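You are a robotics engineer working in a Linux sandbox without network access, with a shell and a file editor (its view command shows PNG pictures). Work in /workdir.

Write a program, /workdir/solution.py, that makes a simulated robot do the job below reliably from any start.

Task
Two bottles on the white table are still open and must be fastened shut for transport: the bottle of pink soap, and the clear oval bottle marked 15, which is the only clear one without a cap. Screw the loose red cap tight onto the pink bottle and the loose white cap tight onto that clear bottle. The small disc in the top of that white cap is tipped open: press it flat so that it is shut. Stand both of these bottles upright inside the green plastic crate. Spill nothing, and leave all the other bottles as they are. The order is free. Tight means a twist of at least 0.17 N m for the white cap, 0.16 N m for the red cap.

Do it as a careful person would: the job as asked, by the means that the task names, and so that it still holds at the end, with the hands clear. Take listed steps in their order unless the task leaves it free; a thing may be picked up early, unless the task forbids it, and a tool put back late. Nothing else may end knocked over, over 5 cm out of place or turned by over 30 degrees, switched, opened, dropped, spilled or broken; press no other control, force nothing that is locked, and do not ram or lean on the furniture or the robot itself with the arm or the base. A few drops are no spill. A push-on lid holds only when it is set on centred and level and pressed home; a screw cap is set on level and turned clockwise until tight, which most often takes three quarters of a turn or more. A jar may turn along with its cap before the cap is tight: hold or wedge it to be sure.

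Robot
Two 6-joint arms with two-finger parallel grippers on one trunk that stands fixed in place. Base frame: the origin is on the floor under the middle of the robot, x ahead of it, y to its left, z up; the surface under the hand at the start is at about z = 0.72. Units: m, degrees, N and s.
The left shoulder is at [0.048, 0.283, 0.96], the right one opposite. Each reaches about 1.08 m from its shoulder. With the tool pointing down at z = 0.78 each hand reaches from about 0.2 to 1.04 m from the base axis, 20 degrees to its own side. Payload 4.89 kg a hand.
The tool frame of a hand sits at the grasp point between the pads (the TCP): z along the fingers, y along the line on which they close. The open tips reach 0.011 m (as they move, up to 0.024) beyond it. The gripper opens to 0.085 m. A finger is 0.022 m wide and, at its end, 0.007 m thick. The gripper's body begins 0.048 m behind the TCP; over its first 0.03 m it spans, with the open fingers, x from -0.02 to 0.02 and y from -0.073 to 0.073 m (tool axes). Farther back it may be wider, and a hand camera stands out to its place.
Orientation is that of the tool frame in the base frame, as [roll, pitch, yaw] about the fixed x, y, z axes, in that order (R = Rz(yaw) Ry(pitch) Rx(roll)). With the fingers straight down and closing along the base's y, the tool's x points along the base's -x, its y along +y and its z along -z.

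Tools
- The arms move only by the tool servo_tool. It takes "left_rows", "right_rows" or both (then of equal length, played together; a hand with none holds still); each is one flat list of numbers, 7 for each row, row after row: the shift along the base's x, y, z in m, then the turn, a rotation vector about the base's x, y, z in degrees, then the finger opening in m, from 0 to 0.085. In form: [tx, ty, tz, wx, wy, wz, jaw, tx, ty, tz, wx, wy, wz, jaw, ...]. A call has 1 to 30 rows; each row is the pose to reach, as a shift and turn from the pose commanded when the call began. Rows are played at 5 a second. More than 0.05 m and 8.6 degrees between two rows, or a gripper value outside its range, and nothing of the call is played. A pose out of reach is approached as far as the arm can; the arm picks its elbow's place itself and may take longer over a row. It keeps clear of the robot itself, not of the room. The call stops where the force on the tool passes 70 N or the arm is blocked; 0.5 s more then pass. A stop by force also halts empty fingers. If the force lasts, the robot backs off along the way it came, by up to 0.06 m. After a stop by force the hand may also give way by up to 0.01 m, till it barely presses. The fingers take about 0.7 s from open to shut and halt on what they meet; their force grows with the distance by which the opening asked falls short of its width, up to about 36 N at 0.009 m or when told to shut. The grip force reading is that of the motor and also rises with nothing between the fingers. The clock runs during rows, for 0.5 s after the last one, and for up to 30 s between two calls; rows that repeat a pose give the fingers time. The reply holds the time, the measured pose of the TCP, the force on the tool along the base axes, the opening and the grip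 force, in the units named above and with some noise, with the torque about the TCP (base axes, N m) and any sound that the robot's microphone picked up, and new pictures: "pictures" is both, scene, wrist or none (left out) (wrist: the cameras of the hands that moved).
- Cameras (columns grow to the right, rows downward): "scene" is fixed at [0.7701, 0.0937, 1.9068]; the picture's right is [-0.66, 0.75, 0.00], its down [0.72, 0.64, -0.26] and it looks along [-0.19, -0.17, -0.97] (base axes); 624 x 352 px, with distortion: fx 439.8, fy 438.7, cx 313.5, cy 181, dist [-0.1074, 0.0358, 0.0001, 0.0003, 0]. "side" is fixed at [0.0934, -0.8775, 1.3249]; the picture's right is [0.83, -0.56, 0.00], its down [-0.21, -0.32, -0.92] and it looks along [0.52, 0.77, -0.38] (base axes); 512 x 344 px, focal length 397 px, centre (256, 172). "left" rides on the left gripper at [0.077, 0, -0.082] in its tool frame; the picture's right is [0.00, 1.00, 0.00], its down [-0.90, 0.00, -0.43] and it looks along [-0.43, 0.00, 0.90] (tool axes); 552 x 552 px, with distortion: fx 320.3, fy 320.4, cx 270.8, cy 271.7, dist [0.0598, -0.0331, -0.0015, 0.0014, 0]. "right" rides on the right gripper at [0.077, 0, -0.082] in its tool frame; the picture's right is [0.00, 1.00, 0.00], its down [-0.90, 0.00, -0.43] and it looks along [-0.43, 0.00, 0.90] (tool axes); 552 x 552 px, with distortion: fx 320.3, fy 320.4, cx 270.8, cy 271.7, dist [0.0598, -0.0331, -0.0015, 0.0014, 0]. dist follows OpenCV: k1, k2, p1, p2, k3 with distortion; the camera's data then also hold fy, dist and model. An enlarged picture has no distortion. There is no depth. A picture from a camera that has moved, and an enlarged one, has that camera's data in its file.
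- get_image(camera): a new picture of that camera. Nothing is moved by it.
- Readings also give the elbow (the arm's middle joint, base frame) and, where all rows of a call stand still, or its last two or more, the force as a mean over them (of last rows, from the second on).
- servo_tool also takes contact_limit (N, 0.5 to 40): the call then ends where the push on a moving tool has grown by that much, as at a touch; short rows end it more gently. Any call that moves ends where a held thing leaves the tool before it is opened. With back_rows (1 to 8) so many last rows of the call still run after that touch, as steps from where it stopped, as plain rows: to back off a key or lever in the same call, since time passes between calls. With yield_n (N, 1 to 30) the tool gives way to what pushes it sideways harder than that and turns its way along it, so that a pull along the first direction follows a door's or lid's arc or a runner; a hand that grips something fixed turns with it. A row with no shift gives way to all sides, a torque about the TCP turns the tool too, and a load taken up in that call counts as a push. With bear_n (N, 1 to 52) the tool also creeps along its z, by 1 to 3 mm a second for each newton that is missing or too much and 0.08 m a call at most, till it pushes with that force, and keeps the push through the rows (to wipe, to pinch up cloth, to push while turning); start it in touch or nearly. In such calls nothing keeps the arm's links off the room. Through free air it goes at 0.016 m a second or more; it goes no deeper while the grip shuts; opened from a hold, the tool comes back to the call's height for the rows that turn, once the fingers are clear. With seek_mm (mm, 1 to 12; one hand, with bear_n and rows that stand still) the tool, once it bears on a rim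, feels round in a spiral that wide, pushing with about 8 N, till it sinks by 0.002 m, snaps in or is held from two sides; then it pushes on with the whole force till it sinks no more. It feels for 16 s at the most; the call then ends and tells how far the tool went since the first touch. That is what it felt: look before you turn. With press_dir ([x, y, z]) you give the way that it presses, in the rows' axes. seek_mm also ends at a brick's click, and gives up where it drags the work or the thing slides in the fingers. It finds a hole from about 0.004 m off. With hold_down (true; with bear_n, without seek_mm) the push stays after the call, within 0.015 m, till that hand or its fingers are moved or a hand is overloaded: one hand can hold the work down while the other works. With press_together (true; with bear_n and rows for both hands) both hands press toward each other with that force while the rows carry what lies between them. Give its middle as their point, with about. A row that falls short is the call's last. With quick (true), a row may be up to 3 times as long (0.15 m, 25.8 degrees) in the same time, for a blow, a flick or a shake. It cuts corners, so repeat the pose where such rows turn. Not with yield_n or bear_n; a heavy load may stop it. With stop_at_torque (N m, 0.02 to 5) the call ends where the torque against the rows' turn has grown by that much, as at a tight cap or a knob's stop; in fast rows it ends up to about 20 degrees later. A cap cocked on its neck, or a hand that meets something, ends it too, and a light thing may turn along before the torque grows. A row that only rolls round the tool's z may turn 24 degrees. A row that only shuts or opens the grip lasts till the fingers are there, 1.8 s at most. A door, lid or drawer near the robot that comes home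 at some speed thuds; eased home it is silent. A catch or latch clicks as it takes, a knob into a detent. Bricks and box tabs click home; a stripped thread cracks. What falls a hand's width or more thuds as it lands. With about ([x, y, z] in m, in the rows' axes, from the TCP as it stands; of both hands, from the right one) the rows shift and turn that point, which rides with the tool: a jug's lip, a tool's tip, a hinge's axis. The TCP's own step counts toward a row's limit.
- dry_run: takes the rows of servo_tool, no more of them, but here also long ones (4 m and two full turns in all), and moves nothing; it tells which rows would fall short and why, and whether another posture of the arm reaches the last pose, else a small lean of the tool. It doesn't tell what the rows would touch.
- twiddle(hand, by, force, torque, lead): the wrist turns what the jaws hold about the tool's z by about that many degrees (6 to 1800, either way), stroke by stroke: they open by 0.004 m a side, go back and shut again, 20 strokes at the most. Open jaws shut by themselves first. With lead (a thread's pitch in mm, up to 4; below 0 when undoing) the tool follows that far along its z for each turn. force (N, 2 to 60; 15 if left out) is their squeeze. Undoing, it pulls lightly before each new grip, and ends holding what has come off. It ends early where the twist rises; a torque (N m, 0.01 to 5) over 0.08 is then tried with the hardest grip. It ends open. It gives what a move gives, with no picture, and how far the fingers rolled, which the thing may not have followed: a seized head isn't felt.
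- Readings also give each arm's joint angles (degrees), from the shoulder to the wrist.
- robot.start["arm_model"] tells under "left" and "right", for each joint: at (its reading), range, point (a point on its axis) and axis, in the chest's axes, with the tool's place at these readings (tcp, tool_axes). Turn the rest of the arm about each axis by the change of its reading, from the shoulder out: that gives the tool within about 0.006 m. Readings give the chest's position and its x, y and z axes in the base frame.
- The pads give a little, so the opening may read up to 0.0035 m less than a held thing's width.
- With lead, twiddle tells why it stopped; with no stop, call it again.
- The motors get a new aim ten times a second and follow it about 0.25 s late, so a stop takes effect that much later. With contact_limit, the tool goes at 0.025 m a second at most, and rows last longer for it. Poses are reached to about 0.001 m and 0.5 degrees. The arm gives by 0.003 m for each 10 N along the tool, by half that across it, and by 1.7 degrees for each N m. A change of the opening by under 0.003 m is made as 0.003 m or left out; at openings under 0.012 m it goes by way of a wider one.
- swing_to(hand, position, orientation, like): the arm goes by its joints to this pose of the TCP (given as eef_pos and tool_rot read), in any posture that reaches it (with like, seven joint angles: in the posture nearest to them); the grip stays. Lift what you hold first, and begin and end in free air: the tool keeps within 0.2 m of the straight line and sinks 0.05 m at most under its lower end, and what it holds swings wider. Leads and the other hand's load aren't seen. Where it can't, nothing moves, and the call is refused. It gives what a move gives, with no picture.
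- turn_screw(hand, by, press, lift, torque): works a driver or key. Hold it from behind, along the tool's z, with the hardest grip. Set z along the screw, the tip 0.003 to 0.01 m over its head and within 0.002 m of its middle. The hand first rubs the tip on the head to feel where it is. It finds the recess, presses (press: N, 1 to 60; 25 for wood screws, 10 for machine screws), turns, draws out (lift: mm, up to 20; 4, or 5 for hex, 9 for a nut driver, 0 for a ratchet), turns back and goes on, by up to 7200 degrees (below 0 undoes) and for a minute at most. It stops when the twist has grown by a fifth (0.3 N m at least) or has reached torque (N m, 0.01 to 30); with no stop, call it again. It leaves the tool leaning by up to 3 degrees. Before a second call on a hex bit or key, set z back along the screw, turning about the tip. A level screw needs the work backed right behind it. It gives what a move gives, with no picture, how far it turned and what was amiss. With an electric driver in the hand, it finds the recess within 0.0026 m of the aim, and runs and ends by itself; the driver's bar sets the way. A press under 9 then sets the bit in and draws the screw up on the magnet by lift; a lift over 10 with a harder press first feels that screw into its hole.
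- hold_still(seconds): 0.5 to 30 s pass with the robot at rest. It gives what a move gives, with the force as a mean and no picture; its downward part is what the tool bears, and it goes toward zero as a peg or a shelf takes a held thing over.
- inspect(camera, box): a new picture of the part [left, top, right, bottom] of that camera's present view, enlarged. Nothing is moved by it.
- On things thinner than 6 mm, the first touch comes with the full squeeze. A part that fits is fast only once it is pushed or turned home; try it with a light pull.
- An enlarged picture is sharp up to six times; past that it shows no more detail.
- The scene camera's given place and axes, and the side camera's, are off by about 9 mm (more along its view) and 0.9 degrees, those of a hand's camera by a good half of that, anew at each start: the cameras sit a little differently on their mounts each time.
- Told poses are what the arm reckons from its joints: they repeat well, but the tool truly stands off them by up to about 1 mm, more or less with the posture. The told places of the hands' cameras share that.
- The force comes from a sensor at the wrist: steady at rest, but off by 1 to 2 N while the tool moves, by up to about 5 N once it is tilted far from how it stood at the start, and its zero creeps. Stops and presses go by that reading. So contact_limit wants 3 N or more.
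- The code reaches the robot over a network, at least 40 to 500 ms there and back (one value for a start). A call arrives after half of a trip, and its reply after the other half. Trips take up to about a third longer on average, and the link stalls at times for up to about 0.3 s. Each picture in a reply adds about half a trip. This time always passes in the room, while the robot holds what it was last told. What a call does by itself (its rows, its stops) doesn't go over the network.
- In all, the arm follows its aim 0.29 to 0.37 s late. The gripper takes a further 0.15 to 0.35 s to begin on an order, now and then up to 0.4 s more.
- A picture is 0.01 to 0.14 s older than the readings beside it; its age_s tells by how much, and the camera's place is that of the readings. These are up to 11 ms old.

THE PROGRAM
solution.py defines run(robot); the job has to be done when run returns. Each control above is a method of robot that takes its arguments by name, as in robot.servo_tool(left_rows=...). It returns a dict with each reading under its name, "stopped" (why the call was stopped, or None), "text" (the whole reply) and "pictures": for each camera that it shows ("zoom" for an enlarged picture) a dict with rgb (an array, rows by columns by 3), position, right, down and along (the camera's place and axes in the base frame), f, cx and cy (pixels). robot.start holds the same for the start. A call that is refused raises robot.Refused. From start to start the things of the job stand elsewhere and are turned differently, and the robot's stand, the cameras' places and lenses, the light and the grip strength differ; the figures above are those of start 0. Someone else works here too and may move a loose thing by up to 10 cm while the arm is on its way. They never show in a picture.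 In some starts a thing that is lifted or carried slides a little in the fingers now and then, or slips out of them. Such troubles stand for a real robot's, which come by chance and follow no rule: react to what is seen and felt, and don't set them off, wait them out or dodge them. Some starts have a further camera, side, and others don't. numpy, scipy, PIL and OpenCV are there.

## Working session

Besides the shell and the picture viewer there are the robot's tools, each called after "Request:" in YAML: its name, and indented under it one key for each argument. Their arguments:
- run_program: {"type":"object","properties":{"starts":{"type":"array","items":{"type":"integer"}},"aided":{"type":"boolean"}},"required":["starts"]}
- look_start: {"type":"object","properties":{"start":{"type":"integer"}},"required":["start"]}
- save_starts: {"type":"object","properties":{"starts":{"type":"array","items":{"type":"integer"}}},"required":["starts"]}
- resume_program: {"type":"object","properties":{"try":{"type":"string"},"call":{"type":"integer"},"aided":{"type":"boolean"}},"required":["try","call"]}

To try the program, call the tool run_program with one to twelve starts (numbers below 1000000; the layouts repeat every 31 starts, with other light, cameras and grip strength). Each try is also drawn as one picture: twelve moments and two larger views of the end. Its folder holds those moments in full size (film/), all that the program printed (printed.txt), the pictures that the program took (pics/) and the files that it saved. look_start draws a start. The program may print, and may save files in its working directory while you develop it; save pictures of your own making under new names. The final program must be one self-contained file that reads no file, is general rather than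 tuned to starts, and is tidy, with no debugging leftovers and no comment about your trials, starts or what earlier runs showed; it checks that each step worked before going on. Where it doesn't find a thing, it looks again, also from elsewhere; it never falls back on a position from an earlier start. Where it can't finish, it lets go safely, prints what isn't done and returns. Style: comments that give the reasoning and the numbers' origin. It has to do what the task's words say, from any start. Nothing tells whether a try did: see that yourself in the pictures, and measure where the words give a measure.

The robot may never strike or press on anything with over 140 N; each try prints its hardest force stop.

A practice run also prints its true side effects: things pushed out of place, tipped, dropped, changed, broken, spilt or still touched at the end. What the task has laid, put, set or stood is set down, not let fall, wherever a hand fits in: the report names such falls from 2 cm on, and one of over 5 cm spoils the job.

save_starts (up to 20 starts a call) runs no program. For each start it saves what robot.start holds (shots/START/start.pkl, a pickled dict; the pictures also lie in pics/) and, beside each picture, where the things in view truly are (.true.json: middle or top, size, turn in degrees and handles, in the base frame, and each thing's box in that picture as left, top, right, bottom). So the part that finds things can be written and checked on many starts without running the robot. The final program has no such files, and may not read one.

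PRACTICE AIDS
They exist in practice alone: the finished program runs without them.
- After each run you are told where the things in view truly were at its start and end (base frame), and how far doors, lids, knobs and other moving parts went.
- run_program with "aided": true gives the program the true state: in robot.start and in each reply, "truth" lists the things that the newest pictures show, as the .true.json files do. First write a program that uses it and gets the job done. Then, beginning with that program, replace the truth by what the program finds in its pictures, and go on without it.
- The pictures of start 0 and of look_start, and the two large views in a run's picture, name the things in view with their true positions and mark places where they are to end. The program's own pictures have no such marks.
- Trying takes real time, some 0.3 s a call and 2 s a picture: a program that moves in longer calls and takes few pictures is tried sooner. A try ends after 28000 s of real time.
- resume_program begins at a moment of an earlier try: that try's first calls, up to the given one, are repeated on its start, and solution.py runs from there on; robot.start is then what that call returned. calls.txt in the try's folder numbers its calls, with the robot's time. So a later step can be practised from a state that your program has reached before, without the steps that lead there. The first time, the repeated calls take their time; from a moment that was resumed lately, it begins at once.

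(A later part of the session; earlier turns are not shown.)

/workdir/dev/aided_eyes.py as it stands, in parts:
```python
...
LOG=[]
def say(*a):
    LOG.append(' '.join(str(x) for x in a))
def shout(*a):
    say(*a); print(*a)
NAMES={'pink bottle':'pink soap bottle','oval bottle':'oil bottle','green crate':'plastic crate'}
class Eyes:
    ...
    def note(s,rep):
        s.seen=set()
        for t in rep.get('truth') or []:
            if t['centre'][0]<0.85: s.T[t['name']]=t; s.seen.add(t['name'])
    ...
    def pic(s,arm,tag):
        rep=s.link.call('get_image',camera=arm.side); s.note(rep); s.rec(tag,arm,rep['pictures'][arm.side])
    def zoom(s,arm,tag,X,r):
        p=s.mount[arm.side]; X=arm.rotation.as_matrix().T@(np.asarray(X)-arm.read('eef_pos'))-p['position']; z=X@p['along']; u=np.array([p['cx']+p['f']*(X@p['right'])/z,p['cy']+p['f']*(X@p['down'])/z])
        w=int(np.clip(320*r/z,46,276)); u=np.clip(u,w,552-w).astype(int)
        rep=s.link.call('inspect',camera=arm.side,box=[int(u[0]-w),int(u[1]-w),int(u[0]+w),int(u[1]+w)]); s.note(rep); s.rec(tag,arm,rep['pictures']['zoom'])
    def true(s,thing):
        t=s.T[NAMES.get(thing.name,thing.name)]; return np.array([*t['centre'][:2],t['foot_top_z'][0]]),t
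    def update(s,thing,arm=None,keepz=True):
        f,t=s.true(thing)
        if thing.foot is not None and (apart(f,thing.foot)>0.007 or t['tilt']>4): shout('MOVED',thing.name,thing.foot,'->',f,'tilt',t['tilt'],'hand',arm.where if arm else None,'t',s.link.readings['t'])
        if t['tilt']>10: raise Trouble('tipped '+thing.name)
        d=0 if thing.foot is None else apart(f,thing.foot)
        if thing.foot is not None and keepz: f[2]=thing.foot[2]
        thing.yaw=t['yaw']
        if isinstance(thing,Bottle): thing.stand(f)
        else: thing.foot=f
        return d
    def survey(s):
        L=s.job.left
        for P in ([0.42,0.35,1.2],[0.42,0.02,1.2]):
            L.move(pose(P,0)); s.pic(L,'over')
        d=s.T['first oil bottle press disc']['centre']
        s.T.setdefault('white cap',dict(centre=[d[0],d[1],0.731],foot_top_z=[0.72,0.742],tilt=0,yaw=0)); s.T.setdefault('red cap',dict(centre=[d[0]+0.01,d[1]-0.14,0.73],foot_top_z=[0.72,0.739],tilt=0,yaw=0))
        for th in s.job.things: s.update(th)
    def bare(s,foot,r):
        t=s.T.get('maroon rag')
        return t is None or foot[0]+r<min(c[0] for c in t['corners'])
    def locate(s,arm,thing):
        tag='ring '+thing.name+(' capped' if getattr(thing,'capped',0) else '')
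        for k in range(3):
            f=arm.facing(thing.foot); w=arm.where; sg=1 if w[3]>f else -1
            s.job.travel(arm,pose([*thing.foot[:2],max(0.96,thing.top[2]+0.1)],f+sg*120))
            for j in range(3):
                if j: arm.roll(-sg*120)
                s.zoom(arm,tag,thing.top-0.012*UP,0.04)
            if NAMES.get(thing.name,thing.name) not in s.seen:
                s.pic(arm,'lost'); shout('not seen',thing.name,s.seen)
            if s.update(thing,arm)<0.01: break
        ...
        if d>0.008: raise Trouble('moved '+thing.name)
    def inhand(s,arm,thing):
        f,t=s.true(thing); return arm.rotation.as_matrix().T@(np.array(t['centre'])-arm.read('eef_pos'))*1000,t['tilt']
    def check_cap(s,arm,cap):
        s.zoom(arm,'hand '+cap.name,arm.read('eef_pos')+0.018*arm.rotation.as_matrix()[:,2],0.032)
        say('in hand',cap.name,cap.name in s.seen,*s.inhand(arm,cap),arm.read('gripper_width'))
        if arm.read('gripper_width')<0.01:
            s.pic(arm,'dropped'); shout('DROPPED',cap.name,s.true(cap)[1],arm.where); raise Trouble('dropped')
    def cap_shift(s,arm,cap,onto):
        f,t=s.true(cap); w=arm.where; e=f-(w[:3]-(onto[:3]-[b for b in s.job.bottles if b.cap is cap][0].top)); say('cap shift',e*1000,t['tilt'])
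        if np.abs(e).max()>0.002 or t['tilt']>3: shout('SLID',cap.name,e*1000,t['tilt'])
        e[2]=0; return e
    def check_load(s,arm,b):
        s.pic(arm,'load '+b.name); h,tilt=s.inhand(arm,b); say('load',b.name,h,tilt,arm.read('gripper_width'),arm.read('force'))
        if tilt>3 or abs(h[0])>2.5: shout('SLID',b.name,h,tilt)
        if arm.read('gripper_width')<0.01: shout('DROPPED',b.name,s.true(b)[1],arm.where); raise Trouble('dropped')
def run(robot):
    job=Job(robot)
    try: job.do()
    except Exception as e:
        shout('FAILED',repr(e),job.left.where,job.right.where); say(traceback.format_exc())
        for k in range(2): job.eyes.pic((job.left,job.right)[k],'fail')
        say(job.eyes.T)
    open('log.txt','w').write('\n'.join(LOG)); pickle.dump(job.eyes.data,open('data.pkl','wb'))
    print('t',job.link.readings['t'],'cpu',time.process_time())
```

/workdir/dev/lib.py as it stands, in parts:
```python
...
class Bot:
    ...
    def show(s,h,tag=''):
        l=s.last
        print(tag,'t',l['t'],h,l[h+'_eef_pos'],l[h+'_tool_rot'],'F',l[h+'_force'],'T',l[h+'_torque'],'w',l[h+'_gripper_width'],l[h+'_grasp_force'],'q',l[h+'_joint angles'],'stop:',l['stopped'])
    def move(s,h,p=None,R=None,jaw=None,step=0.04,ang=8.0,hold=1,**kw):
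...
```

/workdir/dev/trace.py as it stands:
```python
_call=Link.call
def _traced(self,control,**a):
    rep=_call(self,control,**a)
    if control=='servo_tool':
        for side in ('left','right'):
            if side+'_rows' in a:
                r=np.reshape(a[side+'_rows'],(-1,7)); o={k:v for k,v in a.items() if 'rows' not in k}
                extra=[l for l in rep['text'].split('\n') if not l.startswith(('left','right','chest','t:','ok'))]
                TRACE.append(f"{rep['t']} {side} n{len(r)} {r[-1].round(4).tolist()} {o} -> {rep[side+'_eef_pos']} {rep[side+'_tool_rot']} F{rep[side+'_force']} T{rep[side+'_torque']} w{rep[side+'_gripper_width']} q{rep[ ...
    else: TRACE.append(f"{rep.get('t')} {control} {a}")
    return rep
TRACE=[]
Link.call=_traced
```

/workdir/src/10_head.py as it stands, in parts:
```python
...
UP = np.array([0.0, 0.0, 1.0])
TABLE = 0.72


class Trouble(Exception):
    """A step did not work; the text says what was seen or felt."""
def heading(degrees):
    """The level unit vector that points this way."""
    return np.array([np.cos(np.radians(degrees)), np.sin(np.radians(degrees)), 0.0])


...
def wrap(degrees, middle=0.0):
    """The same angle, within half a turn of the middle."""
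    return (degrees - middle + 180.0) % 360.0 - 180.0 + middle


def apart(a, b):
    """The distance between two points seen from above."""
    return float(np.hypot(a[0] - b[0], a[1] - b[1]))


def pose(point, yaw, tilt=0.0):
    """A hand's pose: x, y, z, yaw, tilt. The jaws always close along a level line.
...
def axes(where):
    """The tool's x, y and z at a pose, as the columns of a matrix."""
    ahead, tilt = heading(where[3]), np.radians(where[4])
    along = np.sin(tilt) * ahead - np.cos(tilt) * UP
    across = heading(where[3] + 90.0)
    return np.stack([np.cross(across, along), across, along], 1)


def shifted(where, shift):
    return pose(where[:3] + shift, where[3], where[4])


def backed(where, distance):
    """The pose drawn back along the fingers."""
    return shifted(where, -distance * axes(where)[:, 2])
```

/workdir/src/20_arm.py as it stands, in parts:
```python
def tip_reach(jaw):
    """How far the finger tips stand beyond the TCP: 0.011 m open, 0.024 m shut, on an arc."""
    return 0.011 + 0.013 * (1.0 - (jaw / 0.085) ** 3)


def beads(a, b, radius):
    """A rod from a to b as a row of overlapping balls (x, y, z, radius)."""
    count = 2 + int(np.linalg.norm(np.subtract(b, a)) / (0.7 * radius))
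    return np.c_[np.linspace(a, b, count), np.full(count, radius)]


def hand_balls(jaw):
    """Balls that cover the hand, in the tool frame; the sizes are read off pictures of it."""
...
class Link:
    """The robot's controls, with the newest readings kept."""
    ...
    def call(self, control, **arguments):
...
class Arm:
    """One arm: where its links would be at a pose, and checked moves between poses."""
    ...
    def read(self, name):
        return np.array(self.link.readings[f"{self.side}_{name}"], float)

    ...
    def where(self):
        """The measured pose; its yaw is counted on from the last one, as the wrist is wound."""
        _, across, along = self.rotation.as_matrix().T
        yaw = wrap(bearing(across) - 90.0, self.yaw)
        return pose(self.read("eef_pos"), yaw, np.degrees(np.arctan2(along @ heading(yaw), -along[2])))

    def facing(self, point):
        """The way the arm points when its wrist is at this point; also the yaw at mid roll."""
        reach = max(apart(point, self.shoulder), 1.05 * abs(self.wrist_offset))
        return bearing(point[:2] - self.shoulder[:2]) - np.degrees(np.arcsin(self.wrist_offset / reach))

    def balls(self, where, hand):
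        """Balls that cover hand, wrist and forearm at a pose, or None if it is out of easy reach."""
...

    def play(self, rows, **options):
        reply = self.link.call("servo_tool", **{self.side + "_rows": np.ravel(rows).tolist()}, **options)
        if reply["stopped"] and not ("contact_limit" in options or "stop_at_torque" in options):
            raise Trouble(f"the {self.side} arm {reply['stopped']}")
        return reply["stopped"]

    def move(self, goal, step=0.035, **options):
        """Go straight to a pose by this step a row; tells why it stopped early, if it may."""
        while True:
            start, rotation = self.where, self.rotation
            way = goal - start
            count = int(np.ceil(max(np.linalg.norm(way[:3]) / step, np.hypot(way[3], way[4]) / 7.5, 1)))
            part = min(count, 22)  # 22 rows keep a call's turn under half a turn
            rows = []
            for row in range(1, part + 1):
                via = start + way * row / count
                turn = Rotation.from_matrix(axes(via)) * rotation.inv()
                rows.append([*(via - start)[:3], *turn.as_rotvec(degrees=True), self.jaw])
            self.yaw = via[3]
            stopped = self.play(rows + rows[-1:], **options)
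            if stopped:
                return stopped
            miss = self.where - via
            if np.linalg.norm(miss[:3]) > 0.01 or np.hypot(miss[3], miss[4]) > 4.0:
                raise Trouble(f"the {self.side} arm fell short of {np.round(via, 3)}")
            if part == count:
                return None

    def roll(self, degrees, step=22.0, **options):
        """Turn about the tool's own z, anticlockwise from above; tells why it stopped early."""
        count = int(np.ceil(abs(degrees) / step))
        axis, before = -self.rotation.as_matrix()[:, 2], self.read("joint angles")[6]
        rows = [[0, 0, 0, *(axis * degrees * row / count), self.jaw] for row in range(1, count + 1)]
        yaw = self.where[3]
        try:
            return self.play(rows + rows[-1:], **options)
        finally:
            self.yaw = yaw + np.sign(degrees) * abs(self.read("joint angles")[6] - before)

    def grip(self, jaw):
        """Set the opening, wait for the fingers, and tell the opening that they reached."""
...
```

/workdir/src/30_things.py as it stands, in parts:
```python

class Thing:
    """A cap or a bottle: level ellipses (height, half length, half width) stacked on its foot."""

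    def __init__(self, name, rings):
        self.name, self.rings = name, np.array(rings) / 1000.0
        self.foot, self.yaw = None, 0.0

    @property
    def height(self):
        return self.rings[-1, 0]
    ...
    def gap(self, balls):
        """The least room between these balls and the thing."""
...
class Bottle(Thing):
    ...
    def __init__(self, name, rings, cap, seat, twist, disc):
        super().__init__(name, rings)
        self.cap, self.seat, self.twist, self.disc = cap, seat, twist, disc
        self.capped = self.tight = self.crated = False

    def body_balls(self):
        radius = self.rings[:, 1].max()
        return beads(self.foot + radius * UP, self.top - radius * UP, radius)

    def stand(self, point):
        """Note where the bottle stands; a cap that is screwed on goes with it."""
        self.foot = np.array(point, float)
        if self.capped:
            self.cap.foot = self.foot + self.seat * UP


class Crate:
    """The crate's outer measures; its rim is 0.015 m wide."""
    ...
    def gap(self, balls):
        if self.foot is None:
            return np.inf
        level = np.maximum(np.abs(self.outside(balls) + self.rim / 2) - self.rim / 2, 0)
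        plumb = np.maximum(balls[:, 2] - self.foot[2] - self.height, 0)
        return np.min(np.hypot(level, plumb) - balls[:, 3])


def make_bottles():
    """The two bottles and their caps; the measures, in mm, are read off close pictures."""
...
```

```bash
cd /workdir; python3 - <<'E'
s=open('src/20_arm.py').read()
i=s.index('    def play(self')
s=s[:i]+'''    def play(self, rows, **options):
        """Play rows of shift and turn with the present opening; tells whether a touch ended them."""
        flat = [float(number) for row in rows for number in (*row, self.jaw)]
        stopped = self.link.call("servo_tool", **{self.side + "_rows": flat}, **options)["stopped"]
        if stopped and not ("contact_limit" in options and "as was asked" in stopped):
            raise Trouble(f"the {self.side} arm {stopped}")
        return bool(stopped)

    def move(self, goal, step=0.045, **options):
        """Go straight to a pose by this step a row; tells whether a touch ended the move."""
        while True:
            start, rotation = self.where, self.rotation
            way = goal - start
            count = int(np.ceil(max(np.linalg.norm(way[:3]) / step, np.hypot(way[3], way[4]) / 7.8, 1)))
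            part = min(count, 22)  # 22 rows keep a call's turn under half a turn
            rows = []
            for row in range(1, part + 1):
                via = start + way * row / count
                turn = Rotation.from_matrix(axes(via)) * rotation.inv()
                rows.append([*(via - start)[:3], *turn.as_rotvec(degrees=True)])
            self.yaw = via[3]
            if self.play(rows, **options):
                return True
            for patience in range(3, -1, -1):  # the arm lags, most of all where its wrist must swing
                miss = self.where - via
                if np.linalg.norm(miss[:3]) < 0.004 and np.hypot(miss[3], miss[4]) < 2.0:
                    break
                if not patience:
                    raise Trouble(f"the {self.side} arm fell short of {np.round(via, 3)}")
                self.play([STILL] * 2)
            if part == count:
                return False

    def roll(self, degrees, step=23.0, **options):
        """Turn about the tool's own z, anticlockwise from above."""
        count = int(np.ceil(abs(degrees) / step))
        axis, before = -self.rotation.as_matrix()[:, 2], self.read("joint angles")[6]
        rows = [[0, 0, 0, *(axis * degrees * row / count)] for row in range(1, count + 1)]
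        yaw = self.where[3]
        try:
            self.play(rows + rows[-1:], **options)
        finally:
            self.yaw = yaw + np.sign(degrees) * abs(self.read("joint angles")[6] - before)

    def grip(self, jaw):
        """Set the opening, wait for the fingers, and tell the opening that they reached."""
        if jaw != self.jaw:
            self.jaw = jaw
            self.play([STILL] * 2)
        return float(self.read("gripper_width"))

'''
open('src/20_arm.py','w').write(s)
s=open('src/10_head.py').read()
s=s.replace("TABLE = 0.72\n","TABLE = 0.72\nSTILL = [0.0] * 6\n")
open('src/10_head.py','w').write(s)
s=open('src/30_things.py').read()
s=s.replace("        self.capped = self.tight = self.crated = False\n","""        self.stage = OPEN

    @property
    def capped(self):
        return self.stage != OPEN
""").replace("\nclass Thing:","\nOPEN, CAPPED, THREADED, TIGHT, SHUT, CRATED = range(6)\n\n\nclass Thing:",1)
open('src/30_things.py','w').write(s)
E
grep -h -o "stop: stopped.*" runs/0*/printed.txt | sed 's/row [0-9]*//' | sort | uniq -c | sort -rn | head -5
cat > src/50_job.py <<'E'

SAFE = 0.96
PARK = {"left": pose([0.35, 0.55, 1.2], 0.0), "right": pose([0.35, -0.55, 1.2], 0.0)}


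def cap_grip(foot, yaw, tilt=0.0):
    """The pose that grips an upright cap, with the fingers' lowest corner 0.005 m over its rim."""
    lean = np.radians(tilt)
    pads = foot + (0.005 + 0.008 * np.cos(lean) + 0.011 * abs(np.sin(lean))) * UP
    return backed(pose(pads, yaw, tilt), tip_reach(0.0) - 0.008)


def body_grip(foot, yaw):
    """The pose that holds a bottle at half its height, from the side and 30 degrees from above."""
    return pose(foot + 0.075 * UP - 0.006 * heading(yaw), yaw, 60.0)


def at_height(where, z):
    return pose([where[0], where[1], z], where[3], where[4])


def drawn_out(where):
    """The pose drawn back along the fingers till they are clear of whatever they stood round."""
    if where[4] > 45.0:
        return backed(where, 0.09)
    return backed(where, max(0.045, (SAFE - where[2]) / np.cos(np.radians(where[4]))))


class Job:
    def __init__(self, robot):
        self.link = Link(robot)
        self.left, self.right = Arm(self.link, "left"), Arm(self.link, "right")
        self.bottles, self.crate = make_bottles(), Crate()
        self.things = [*self.bottles, *(bottle.cap for bottle in self.bottles), self.crate]
        self.eyes = Eyes(self)
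        self.taken = None

    # Planning

    def room(self, balls, ignore=()):
        if balls is None:
            return -np.inf
        return min(thing.gap(balls) for thing in self.things if thing not in ignore)

    def room_for(self, arm, poses, jaw, ignore=()):
        hand = hand_balls(jaw)
        return min(self.room(arm.balls(where, hand), ignore) for where in poses)

    def plan_pick(self, arm, cap, jaw):
        """The least tilted grip on a cap that leaves room; with it, the room that it leaves."""
        best = (-np.inf, None, 0.0)
        for tilt in (0, 10, -10, 20, -20, 30, -30):
            for turn in range(-160, 161, 10):
                grip = cap_grip(cap.foot, arm.facing(cap.foot) + turn, tilt)
                room = self.room_for(arm, np.linspace(grip, drawn_out(grip), 9), jaw, [cap])
                worth = min(room, 0.008) + 0.1 * min(room, 0.03) - 2e-4 * abs(tilt) - 5e-6 * abs(turn)
                if worth > best[0]:
                    best = (worth, grip, room)
            if best[2] >= 0.008:
                break
        return best[1:]

    def plan_station(self, bottle):
        """A free spot where the left hand can hold the bottle while the right one turns the cap."""
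        own, spots = [bottle, bottle.cap], []
        for x in np.arange(0.42, 0.63, 0.02):
            for y in np.arange(0.06, 0.37, 0.02):
                foot = np.array([x, y, TABLE])
                for yaw in (-90.0, -75.0, -105.0, -60.0, -120.0):
                    spots.append((apart(foot, [0.52, 0.24]) + 0.3 * apart(foot, bottle.foot) + 0.001 * abs(yaw + 90), foot, yaw))
        for _, foot, yaw in sorted(spots, key=lambda spot: spot[0]):
            grip, cap = body_grip(foot, yaw), cap_grip(foot + bottle.seat * UP, self.right.facing(foot))
            if (self.eyes.bare(foot, 0.06) and self.room(beads(foot, foot + 0.17 * UP, 0.035), own) > 0.03
                    and self.room_for(self.left, self.way_in(grip), 0.085, own) > 0.015
                    and self.room_for(self.right, [cap, at_height(cap, 1.1)], 0.085, own) > 0.015):
                return foot, yaw
        raise Trouble("there is no free spot to hold the bottle at")

    @staticmethod
    def way_in(grip):
        ready = drawn_out(grip)
        return [pose([ready[0], ready[1], SAFE], grip[3]), at_height(ready, SAFE), ready, backed(grip, 0.045), grip]

    def plan_berth(self, bottle):
        """A spot near the middle of the crate, clear of its walls and of the other bottle."""
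        spots = []
        for along in np.arange(-0.12, 0.121, 0.02):
            for across in np.arange(-0.06, 0.061, 0.02):
                foot = self.crate.foot + along * heading(self.crate.yaw) + across * heading(self.crate.yaw + 90.0)
                spots.append((np.hypot(abs(along) - 0.06, across) + 0.05 * apart(foot, self.right.shoulder), foot + self.crate.floor * UP))
        for _, foot in sorted(spots, key=lambda spot: spot[0]):
            grip = cap_grip(foot + bottle.seat * UP, self.right.facing(foot))
            if (self.room(beads(foot, foot + 0.17 * UP, 0.035), [bottle, bottle.cap]) > 0.035
                    and self.room_for(self.right, [grip, at_height(grip, 1.1)], 0.05, [bottle, bottle.cap]) > 0.015):
                return foot
        raise Trouble("no free spot in the crate is in reach")

    # Moves

    def travel(self, arm, goal, step=0.045):
        """Up to a height that clears everything, across, and down to the goal."""
        if arm.where[2] < SAFE - 0.04:
            arm.move(at_height(arm.where, SAFE), step)
        start, over = arm.where, at_height(goal, max(goal[2], SAFE - 0.03))
        wound = start[3] - arm.facing(start) + arm.facing(goal)
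        if abs(goal[3] - wound) > 70.0 and abs(goal[4]) < 1.0:  # a pure roll may go three times as fast
            if np.linalg.norm((over - start)[:3]) > 0.003 or abs(start[4]) > 1.0:
                arm.move(pose(over, wound), step)
            arm.roll(goal[3] - arm.where[3])
        else:
            arm.move(over, step)
        if goal[2] < over[2]:
            arm.move(goal, step)

    def take(self, arm, thing, cap, yaw, tilt=0.0):
        """Come down on a cap along the fingers, look once more from close by, and grip it."""
        arm.grip(0.05)
        grip = cap_grip(cap.foot, yaw, tilt)
        self.travel(arm, drawn_out(grip) if thing is cap else backed(grip, 0.055))
        self.eyes.glance(arm, thing)
        if thing is cap:
            arm.move(backed(cap_grip(cap.foot, yaw, tilt), 0.05), 0.03)
            self.eyes.glance(arm, thing)
        grip = cap_grip(cap.foot, yaw, tilt)
        arm.move(backed(grip, 0.035))
        arm.move(grip, 0.008)
        width = arm.grip(0.0)
        if abs(width - cap.width) > 0.003:
            raise Trouble(f"the fingers read {width:.4f} m on the {cap.name}")
        return grip

    def set_down(self, arm, goal):
        arm.move(shifted(goal, 0.012 * UP), 0.025)
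        if not arm.move(shifted(goal, -0.008 * UP), 0.003, contact_limit=4):
            raise Trouble("the load did not touch down")
        say("touch down", (arm.where - goal)[:3] * 1000)
        self.taken = None

    def carry(self, arm, bottle, goal):
        """Take the bottle that the hand grips by its cap to this pose, and set it down there."""
        start, own = arm.where, [bottle, bottle.cap]
        way = [bottle.body_balls() + [*(share * (goal - start)[:2]), 0, 0] for share in np.linspace(0, 1, 25)]
        for lift in np.arange(0.025, 0.25, 0.02):
            if lift > 0.19 or self.room(np.vstack(way) + [0, 0, lift, 0], own) > 0.025:
                break
        self.taken = arm, start
        arm.move(shifted(start, 0.012 * UP), 0.006)
        self.eyes.check_load(arm, bottle)
        arm.move(shifted(start, lift * UP), 0.025)
        arm.move(at_height(goal, start[2] + lift), 0.025)
        self.eyes.check_load(arm, bottle)
        self.set_down(arm, goal)
        self.eyes.check_load(arm, bottle)
        bottle.yaw += (arm.where - start)[3]

    def let_go(self, arm):
        """Open, and draw back along the fingers till they are clear."""
        arm.grip(0.085 if arm.where[4] > 45.0 else 0.05)
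        arm.move(drawn_out(arm.where), 0.02)

    def park(self, arm):
        if arm.where[2] < SAFE - 0.01:
            self.let_go(arm)
        self.travel(arm, PARK[arm.side])

    # Steps

    def put_cap_on(self, bottle):
        arm, cap = self.left, bottle.cap
        grip, room = self.plan_pick(arm, cap, 0.05)
        say("pick", cap.name, grip, "room", round(room, 4))
        if room < 0.002:
            raise Trouble(f"there is no room to grip the {cap.name}")
        grip = self.take(arm, cap, cap, *grip[3:])
        self.taken = arm, grip
        arm.move(drawn_out(grip), 0.025)
        self.eyes.check_cap(arm, cap)
        side = 1 if grip[3] > arm.facing(grip) else -1
        for turn in (90, -90):
            self.travel(arm, pose([*bottle.foot[:2], SAFE], arm.facing(bottle.foot) + side * turn), 0.03)
            self.eyes.glance(arm, bottle)
        onto = cap_grip(bottle.top, arm.where[3], grip[4])
        arm.move(shifted(onto, 0.03 * UP), 0.02)
        self.eyes.check_cap(arm, cap)
        self.eyes.glance(arm, bottle)
        onto = shifted(cap_grip(bottle.top, arm.where[3], grip[4]), -self.eyes.cap_shift(arm, cap, onto))
        arm.move(shifted(onto, 0.004 * UP), 0.01)
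        arm.move(shifted(onto, -0.02 * UP), 0.002, contact_limit=4)
        depth = onto[2] - arm.where[2]
        say("set on depth", round(depth, 4), "force", arm.read("force"))
        if not 0.007 < depth < 0.018:
            raise Trouble(f"the {cap.name} went {depth:.4f} m over the neck")
        self.taken, bottle.stage = None, CAPPED
        bottle.stand(bottle.foot)
        self.let_go(arm)

    def run_down(self, bottle):
        arm = self.left
        for stroke in range(2):
            grip = self.take(arm, bottle, bottle.cap, arm.facing(bottle.foot) + 150.0)
            arm.roll(-300.0, bear_n=8)
            say("run down", arm.where - grip, arm.read("torque"))
            self.let_go(arm)
        bottle.stage = THREADED

    def hold(self, bottle):
        """Carry the bottle to a spot that both hands reach, and grip its body there with the left."""
        arm = self.left
        self.travel(arm, pose([*bottle.foot[:2], SAFE], arm.where[3]))
        self.eyes.glance(arm, bottle)
        foot, yaw = self.plan_station(bottle)
        say("station", foot, yaw)
        turn = wrap(2 * (yaw - bottle.yaw)) / 2 if bottle.rings[1, 1] > bottle.rings[1, 2] else 0.0
        grip = self.take(arm, bottle, bottle.cap, yaw - turn if turn < 0 else arm.facing(foot) - turn)
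        self.carry(arm, bottle, cap_grip(foot + bottle.seat * UP, grip[3] + turn))
        bottle.stand(foot)
        self.let_go(arm)
        self.eyes.glance(arm, bottle)
        arm.grip(0.085)
        way = self.way_in(body_grip(bottle.foot, yaw))
        self.travel(arm, way[0])
        arm.move(way[1])
        arm.move(way[2], 0.03)
        self.eyes.glance(arm, bottle)
        arm.move(body_grip(bottle.foot, yaw), 0.012)
        say("held", arm.grip(0.0), arm.read("joint angles"))

    def tighten(self, bottle):
        arm = self.right
        grip = self.take(arm, bottle, bottle.cap, arm.facing(bottle.foot) + 30.0)
        slack, twist = arm.read("torque")[2], 0.0
        while twist < 1.5 * bottle.twist and grip[3] - arm.where[3] < 180.0:
            arm.roll(-8.0 if twist < 0.1 else -3.0, 4.0)
            twist = arm.read("torque")[2] - slack
            say("twist", round(twist, 3), "after", round(arm.where[3] - grip[3], 1), arm.read("force"), arm.read("grasp_force"))
        self.let_go(arm)
        if twist < 1.5 * bottle.twist:
            raise Trouble("not tight")
        bottle.stage = TIGHT

    def shut_disc(self, bottle):
        arm, cap = self.right, bottle.cap
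        flat = pose(cap.top + tip_reach(0.0) * UP, arm.where[3])
        arm.grip(0.0)
        arm.move(shifted(flat, 0.01 * UP), 0.015)
        arm.move(shifted(flat, -0.005 * UP), 0.002, contact_limit=4)
        first = arm.where[2]
        arm.play([STILL] * 6, bear_n=44)
        say("press", arm.where[2] - flat[2], arm.read("force"))
        arm.play([[0, 0, 0.01 * row, 0, 0, 0] for row in range(1, 5)])
        say("after lift", arm.where[2] - flat[2])
        arm.move(shifted(flat, 0.006 * UP), 0.01)
        arm.move(shifted(flat, -0.005 * UP), 0.002, contact_limit=4)
        say("disc", first - flat[2], arm.where[2] - flat[2])
        arm.move(at_height(flat, SAFE), 0.02)

    def fasten(self, bottle):
        self.hold(bottle)
        if bottle.stage < TIGHT:
            self.tighten(bottle)
        if bottle.disc:
            self.shut_disc(bottle)
        bottle.stage = SHUT
        self.park(self.left)

    def put_in_crate(self, bottle):
        arm = self.right
        foot = self.plan_berth(bottle)
        grip = self.take(arm, bottle, bottle.cap, (arm.facing(foot) + arm.facing(bottle.foot)) / 2)
        self.carry(arm, bottle, cap_grip(foot + bottle.seat * UP, grip[3]))
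        bottle.stand(foot)
        self.let_go(arm)
        self.eyes.glance(arm, bottle)
        bottle.stage = CRATED
        self.park(arm)

    def recover(self):
        if self.taken:
            arm, home = self.taken
            if arm.read("gripper_width") > 0.015:
                self.travel(arm, shifted(home, 0.02 * UP), 0.025)
                self.set_down(arm, home)
            self.taken = None
        self.park(self.right)
        self.park(self.left)

    def do(self):
        steps = {OPEN: self.put_cap_on, CAPPED: self.run_down, THREADED: self.fasten, TIGHT: self.fasten, SHUT: self.put_in_crate}
        self.park(self.right)
        for attempt in range(6):
            try:
                self.eyes.survey()
                for bottle in sorted(self.bottles, key=lambda b: -1 if b.capped else abs(self.plan_pick(self.left, b.cap, 0.05)[0][4])):
                    while bottle.stage != CRATED:
                        steps[bottle.stage](bottle)
                return
            except Trouble as trouble:
                self.eyes.report(trouble)
                self.recover()

E
python3 - <<'E'
s=open('/workdir/dev/aided_eyes.py').read()
i=s.index('    def locate'); j=s.index('    def inhand')
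s=s[:i]+'''    def glance(s,arm,thing):
        tag='glance '+thing.name+(' capped' if getattr(thing,'capped',0) else '')
        s.zoom(arm,tag,thing.top-(0.06 if arm.where[4]>45 else 0.012)*UP,0.1 if arm.where[4]>45 else 0.045)
        if NAMES.get(thing.name,thing.name) not in s.seen:
            s.pic(arm,'lost'); say('not seen',thing.name,s.seen)
            if NAMES.get(thing.name,thing.name) not in s.seen: s.scene()
        d=s.update(thing,arm)
        if d>0.012: raise Trouble('moved '+thing.name)
    def scene(s):
        s.note(s.link.call('get_image',camera='scene'))
    def report(s,trouble):
        j=s.job; arm=j.taken[0] if j.taken else j.left
        shout('TROUBLE',str(trouble)[:90],arm.where,'t',s.link.readings['t']); s.link.call('hold_still',seconds=1.0); s.pic(arm,'trouble'); s.scene()
        for th in j.things:
            f,t=s.true(th)
            if th.foot is not None and (np.abs(f-th.foot).max()>0.004 or t['tilt']>3): shout('   now',th.name,t['centre'],'tilt',t['tilt'],'was',th.foot)
'''+s[j:]
s=s.replace("for th in s.job.things: s.update(th)","""for th in s.job.things:
            if not any(b.capped and b.cap is th for b in s.job.bottles) and getattr(th,'stage',0)!=CRATED: s.update(th,keepz=False)
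        for b in s.job.bottles:
            if b.capped and b.foot[2]>0.728 and b.stage==SHUT: b.stage=CRATED""")
s=s.replace("if t['tilt']>10: raise Trouble('tipped '+thing.name)","if t['tilt']>10: raise RuntimeError('tipped '+thing.name)")
s=s.replace("s.pic(arm,'load '+b.name); h","s.zoom(arm,'load '+b.name,arm.read('eef_pos')-0.06*UP,0.08); h")
s=s.replace("L.move(pose(P,0)); s.pic","s.job.travel(L,pose(P,0)); s.pic")
s=s.replace("    open('log.txt'","    open('trace.txt','w').write('\\n'.join(TRACE))\n    open('log.txt'")
s=s.replace("def say(*a):\n    LOG.append(' '.join(str(x) for x in a))","def say(*a):\n    LOG.append(' '.join(str(x) for x in a)); TRACE.append('### '+LOG[-1])")
open('/workdir/dev/aided_eyes.py','w').write(s)
E
cat src/10_head.py src/20_arm.py dev/trace.py src/30_things.py src/50_job.py dev/aided_eyes.py > solution.py; python3 -c "import solution"; grep -h -o "as much as was a.*" runs/0*/printed.txt | sort | uniq -c
```

```text
     10 stop: stopped in  (right hand): the force on the tool changed by as much as was asked; the commanded pose now lies on the row's line, as far along as the tool got
      5 stop: stopped in  (left hand): the force on the tool changed by as much as was asked; the commanded pose now lies on the row's line, as far along as the tool got
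      1 stop: stopped in  (left hand): the torque grew by the amount asked; the commanded pose is now the measured one
      1 stop: stopped in  (left hand): the force on the tool passed its limit at 73 N (the readings are from after the stop) (hand on the other arm); the commanded pose is now the measured one
     16 as much as was asked; the commanded pose now lies on the row's line, as far along as the tool got
```

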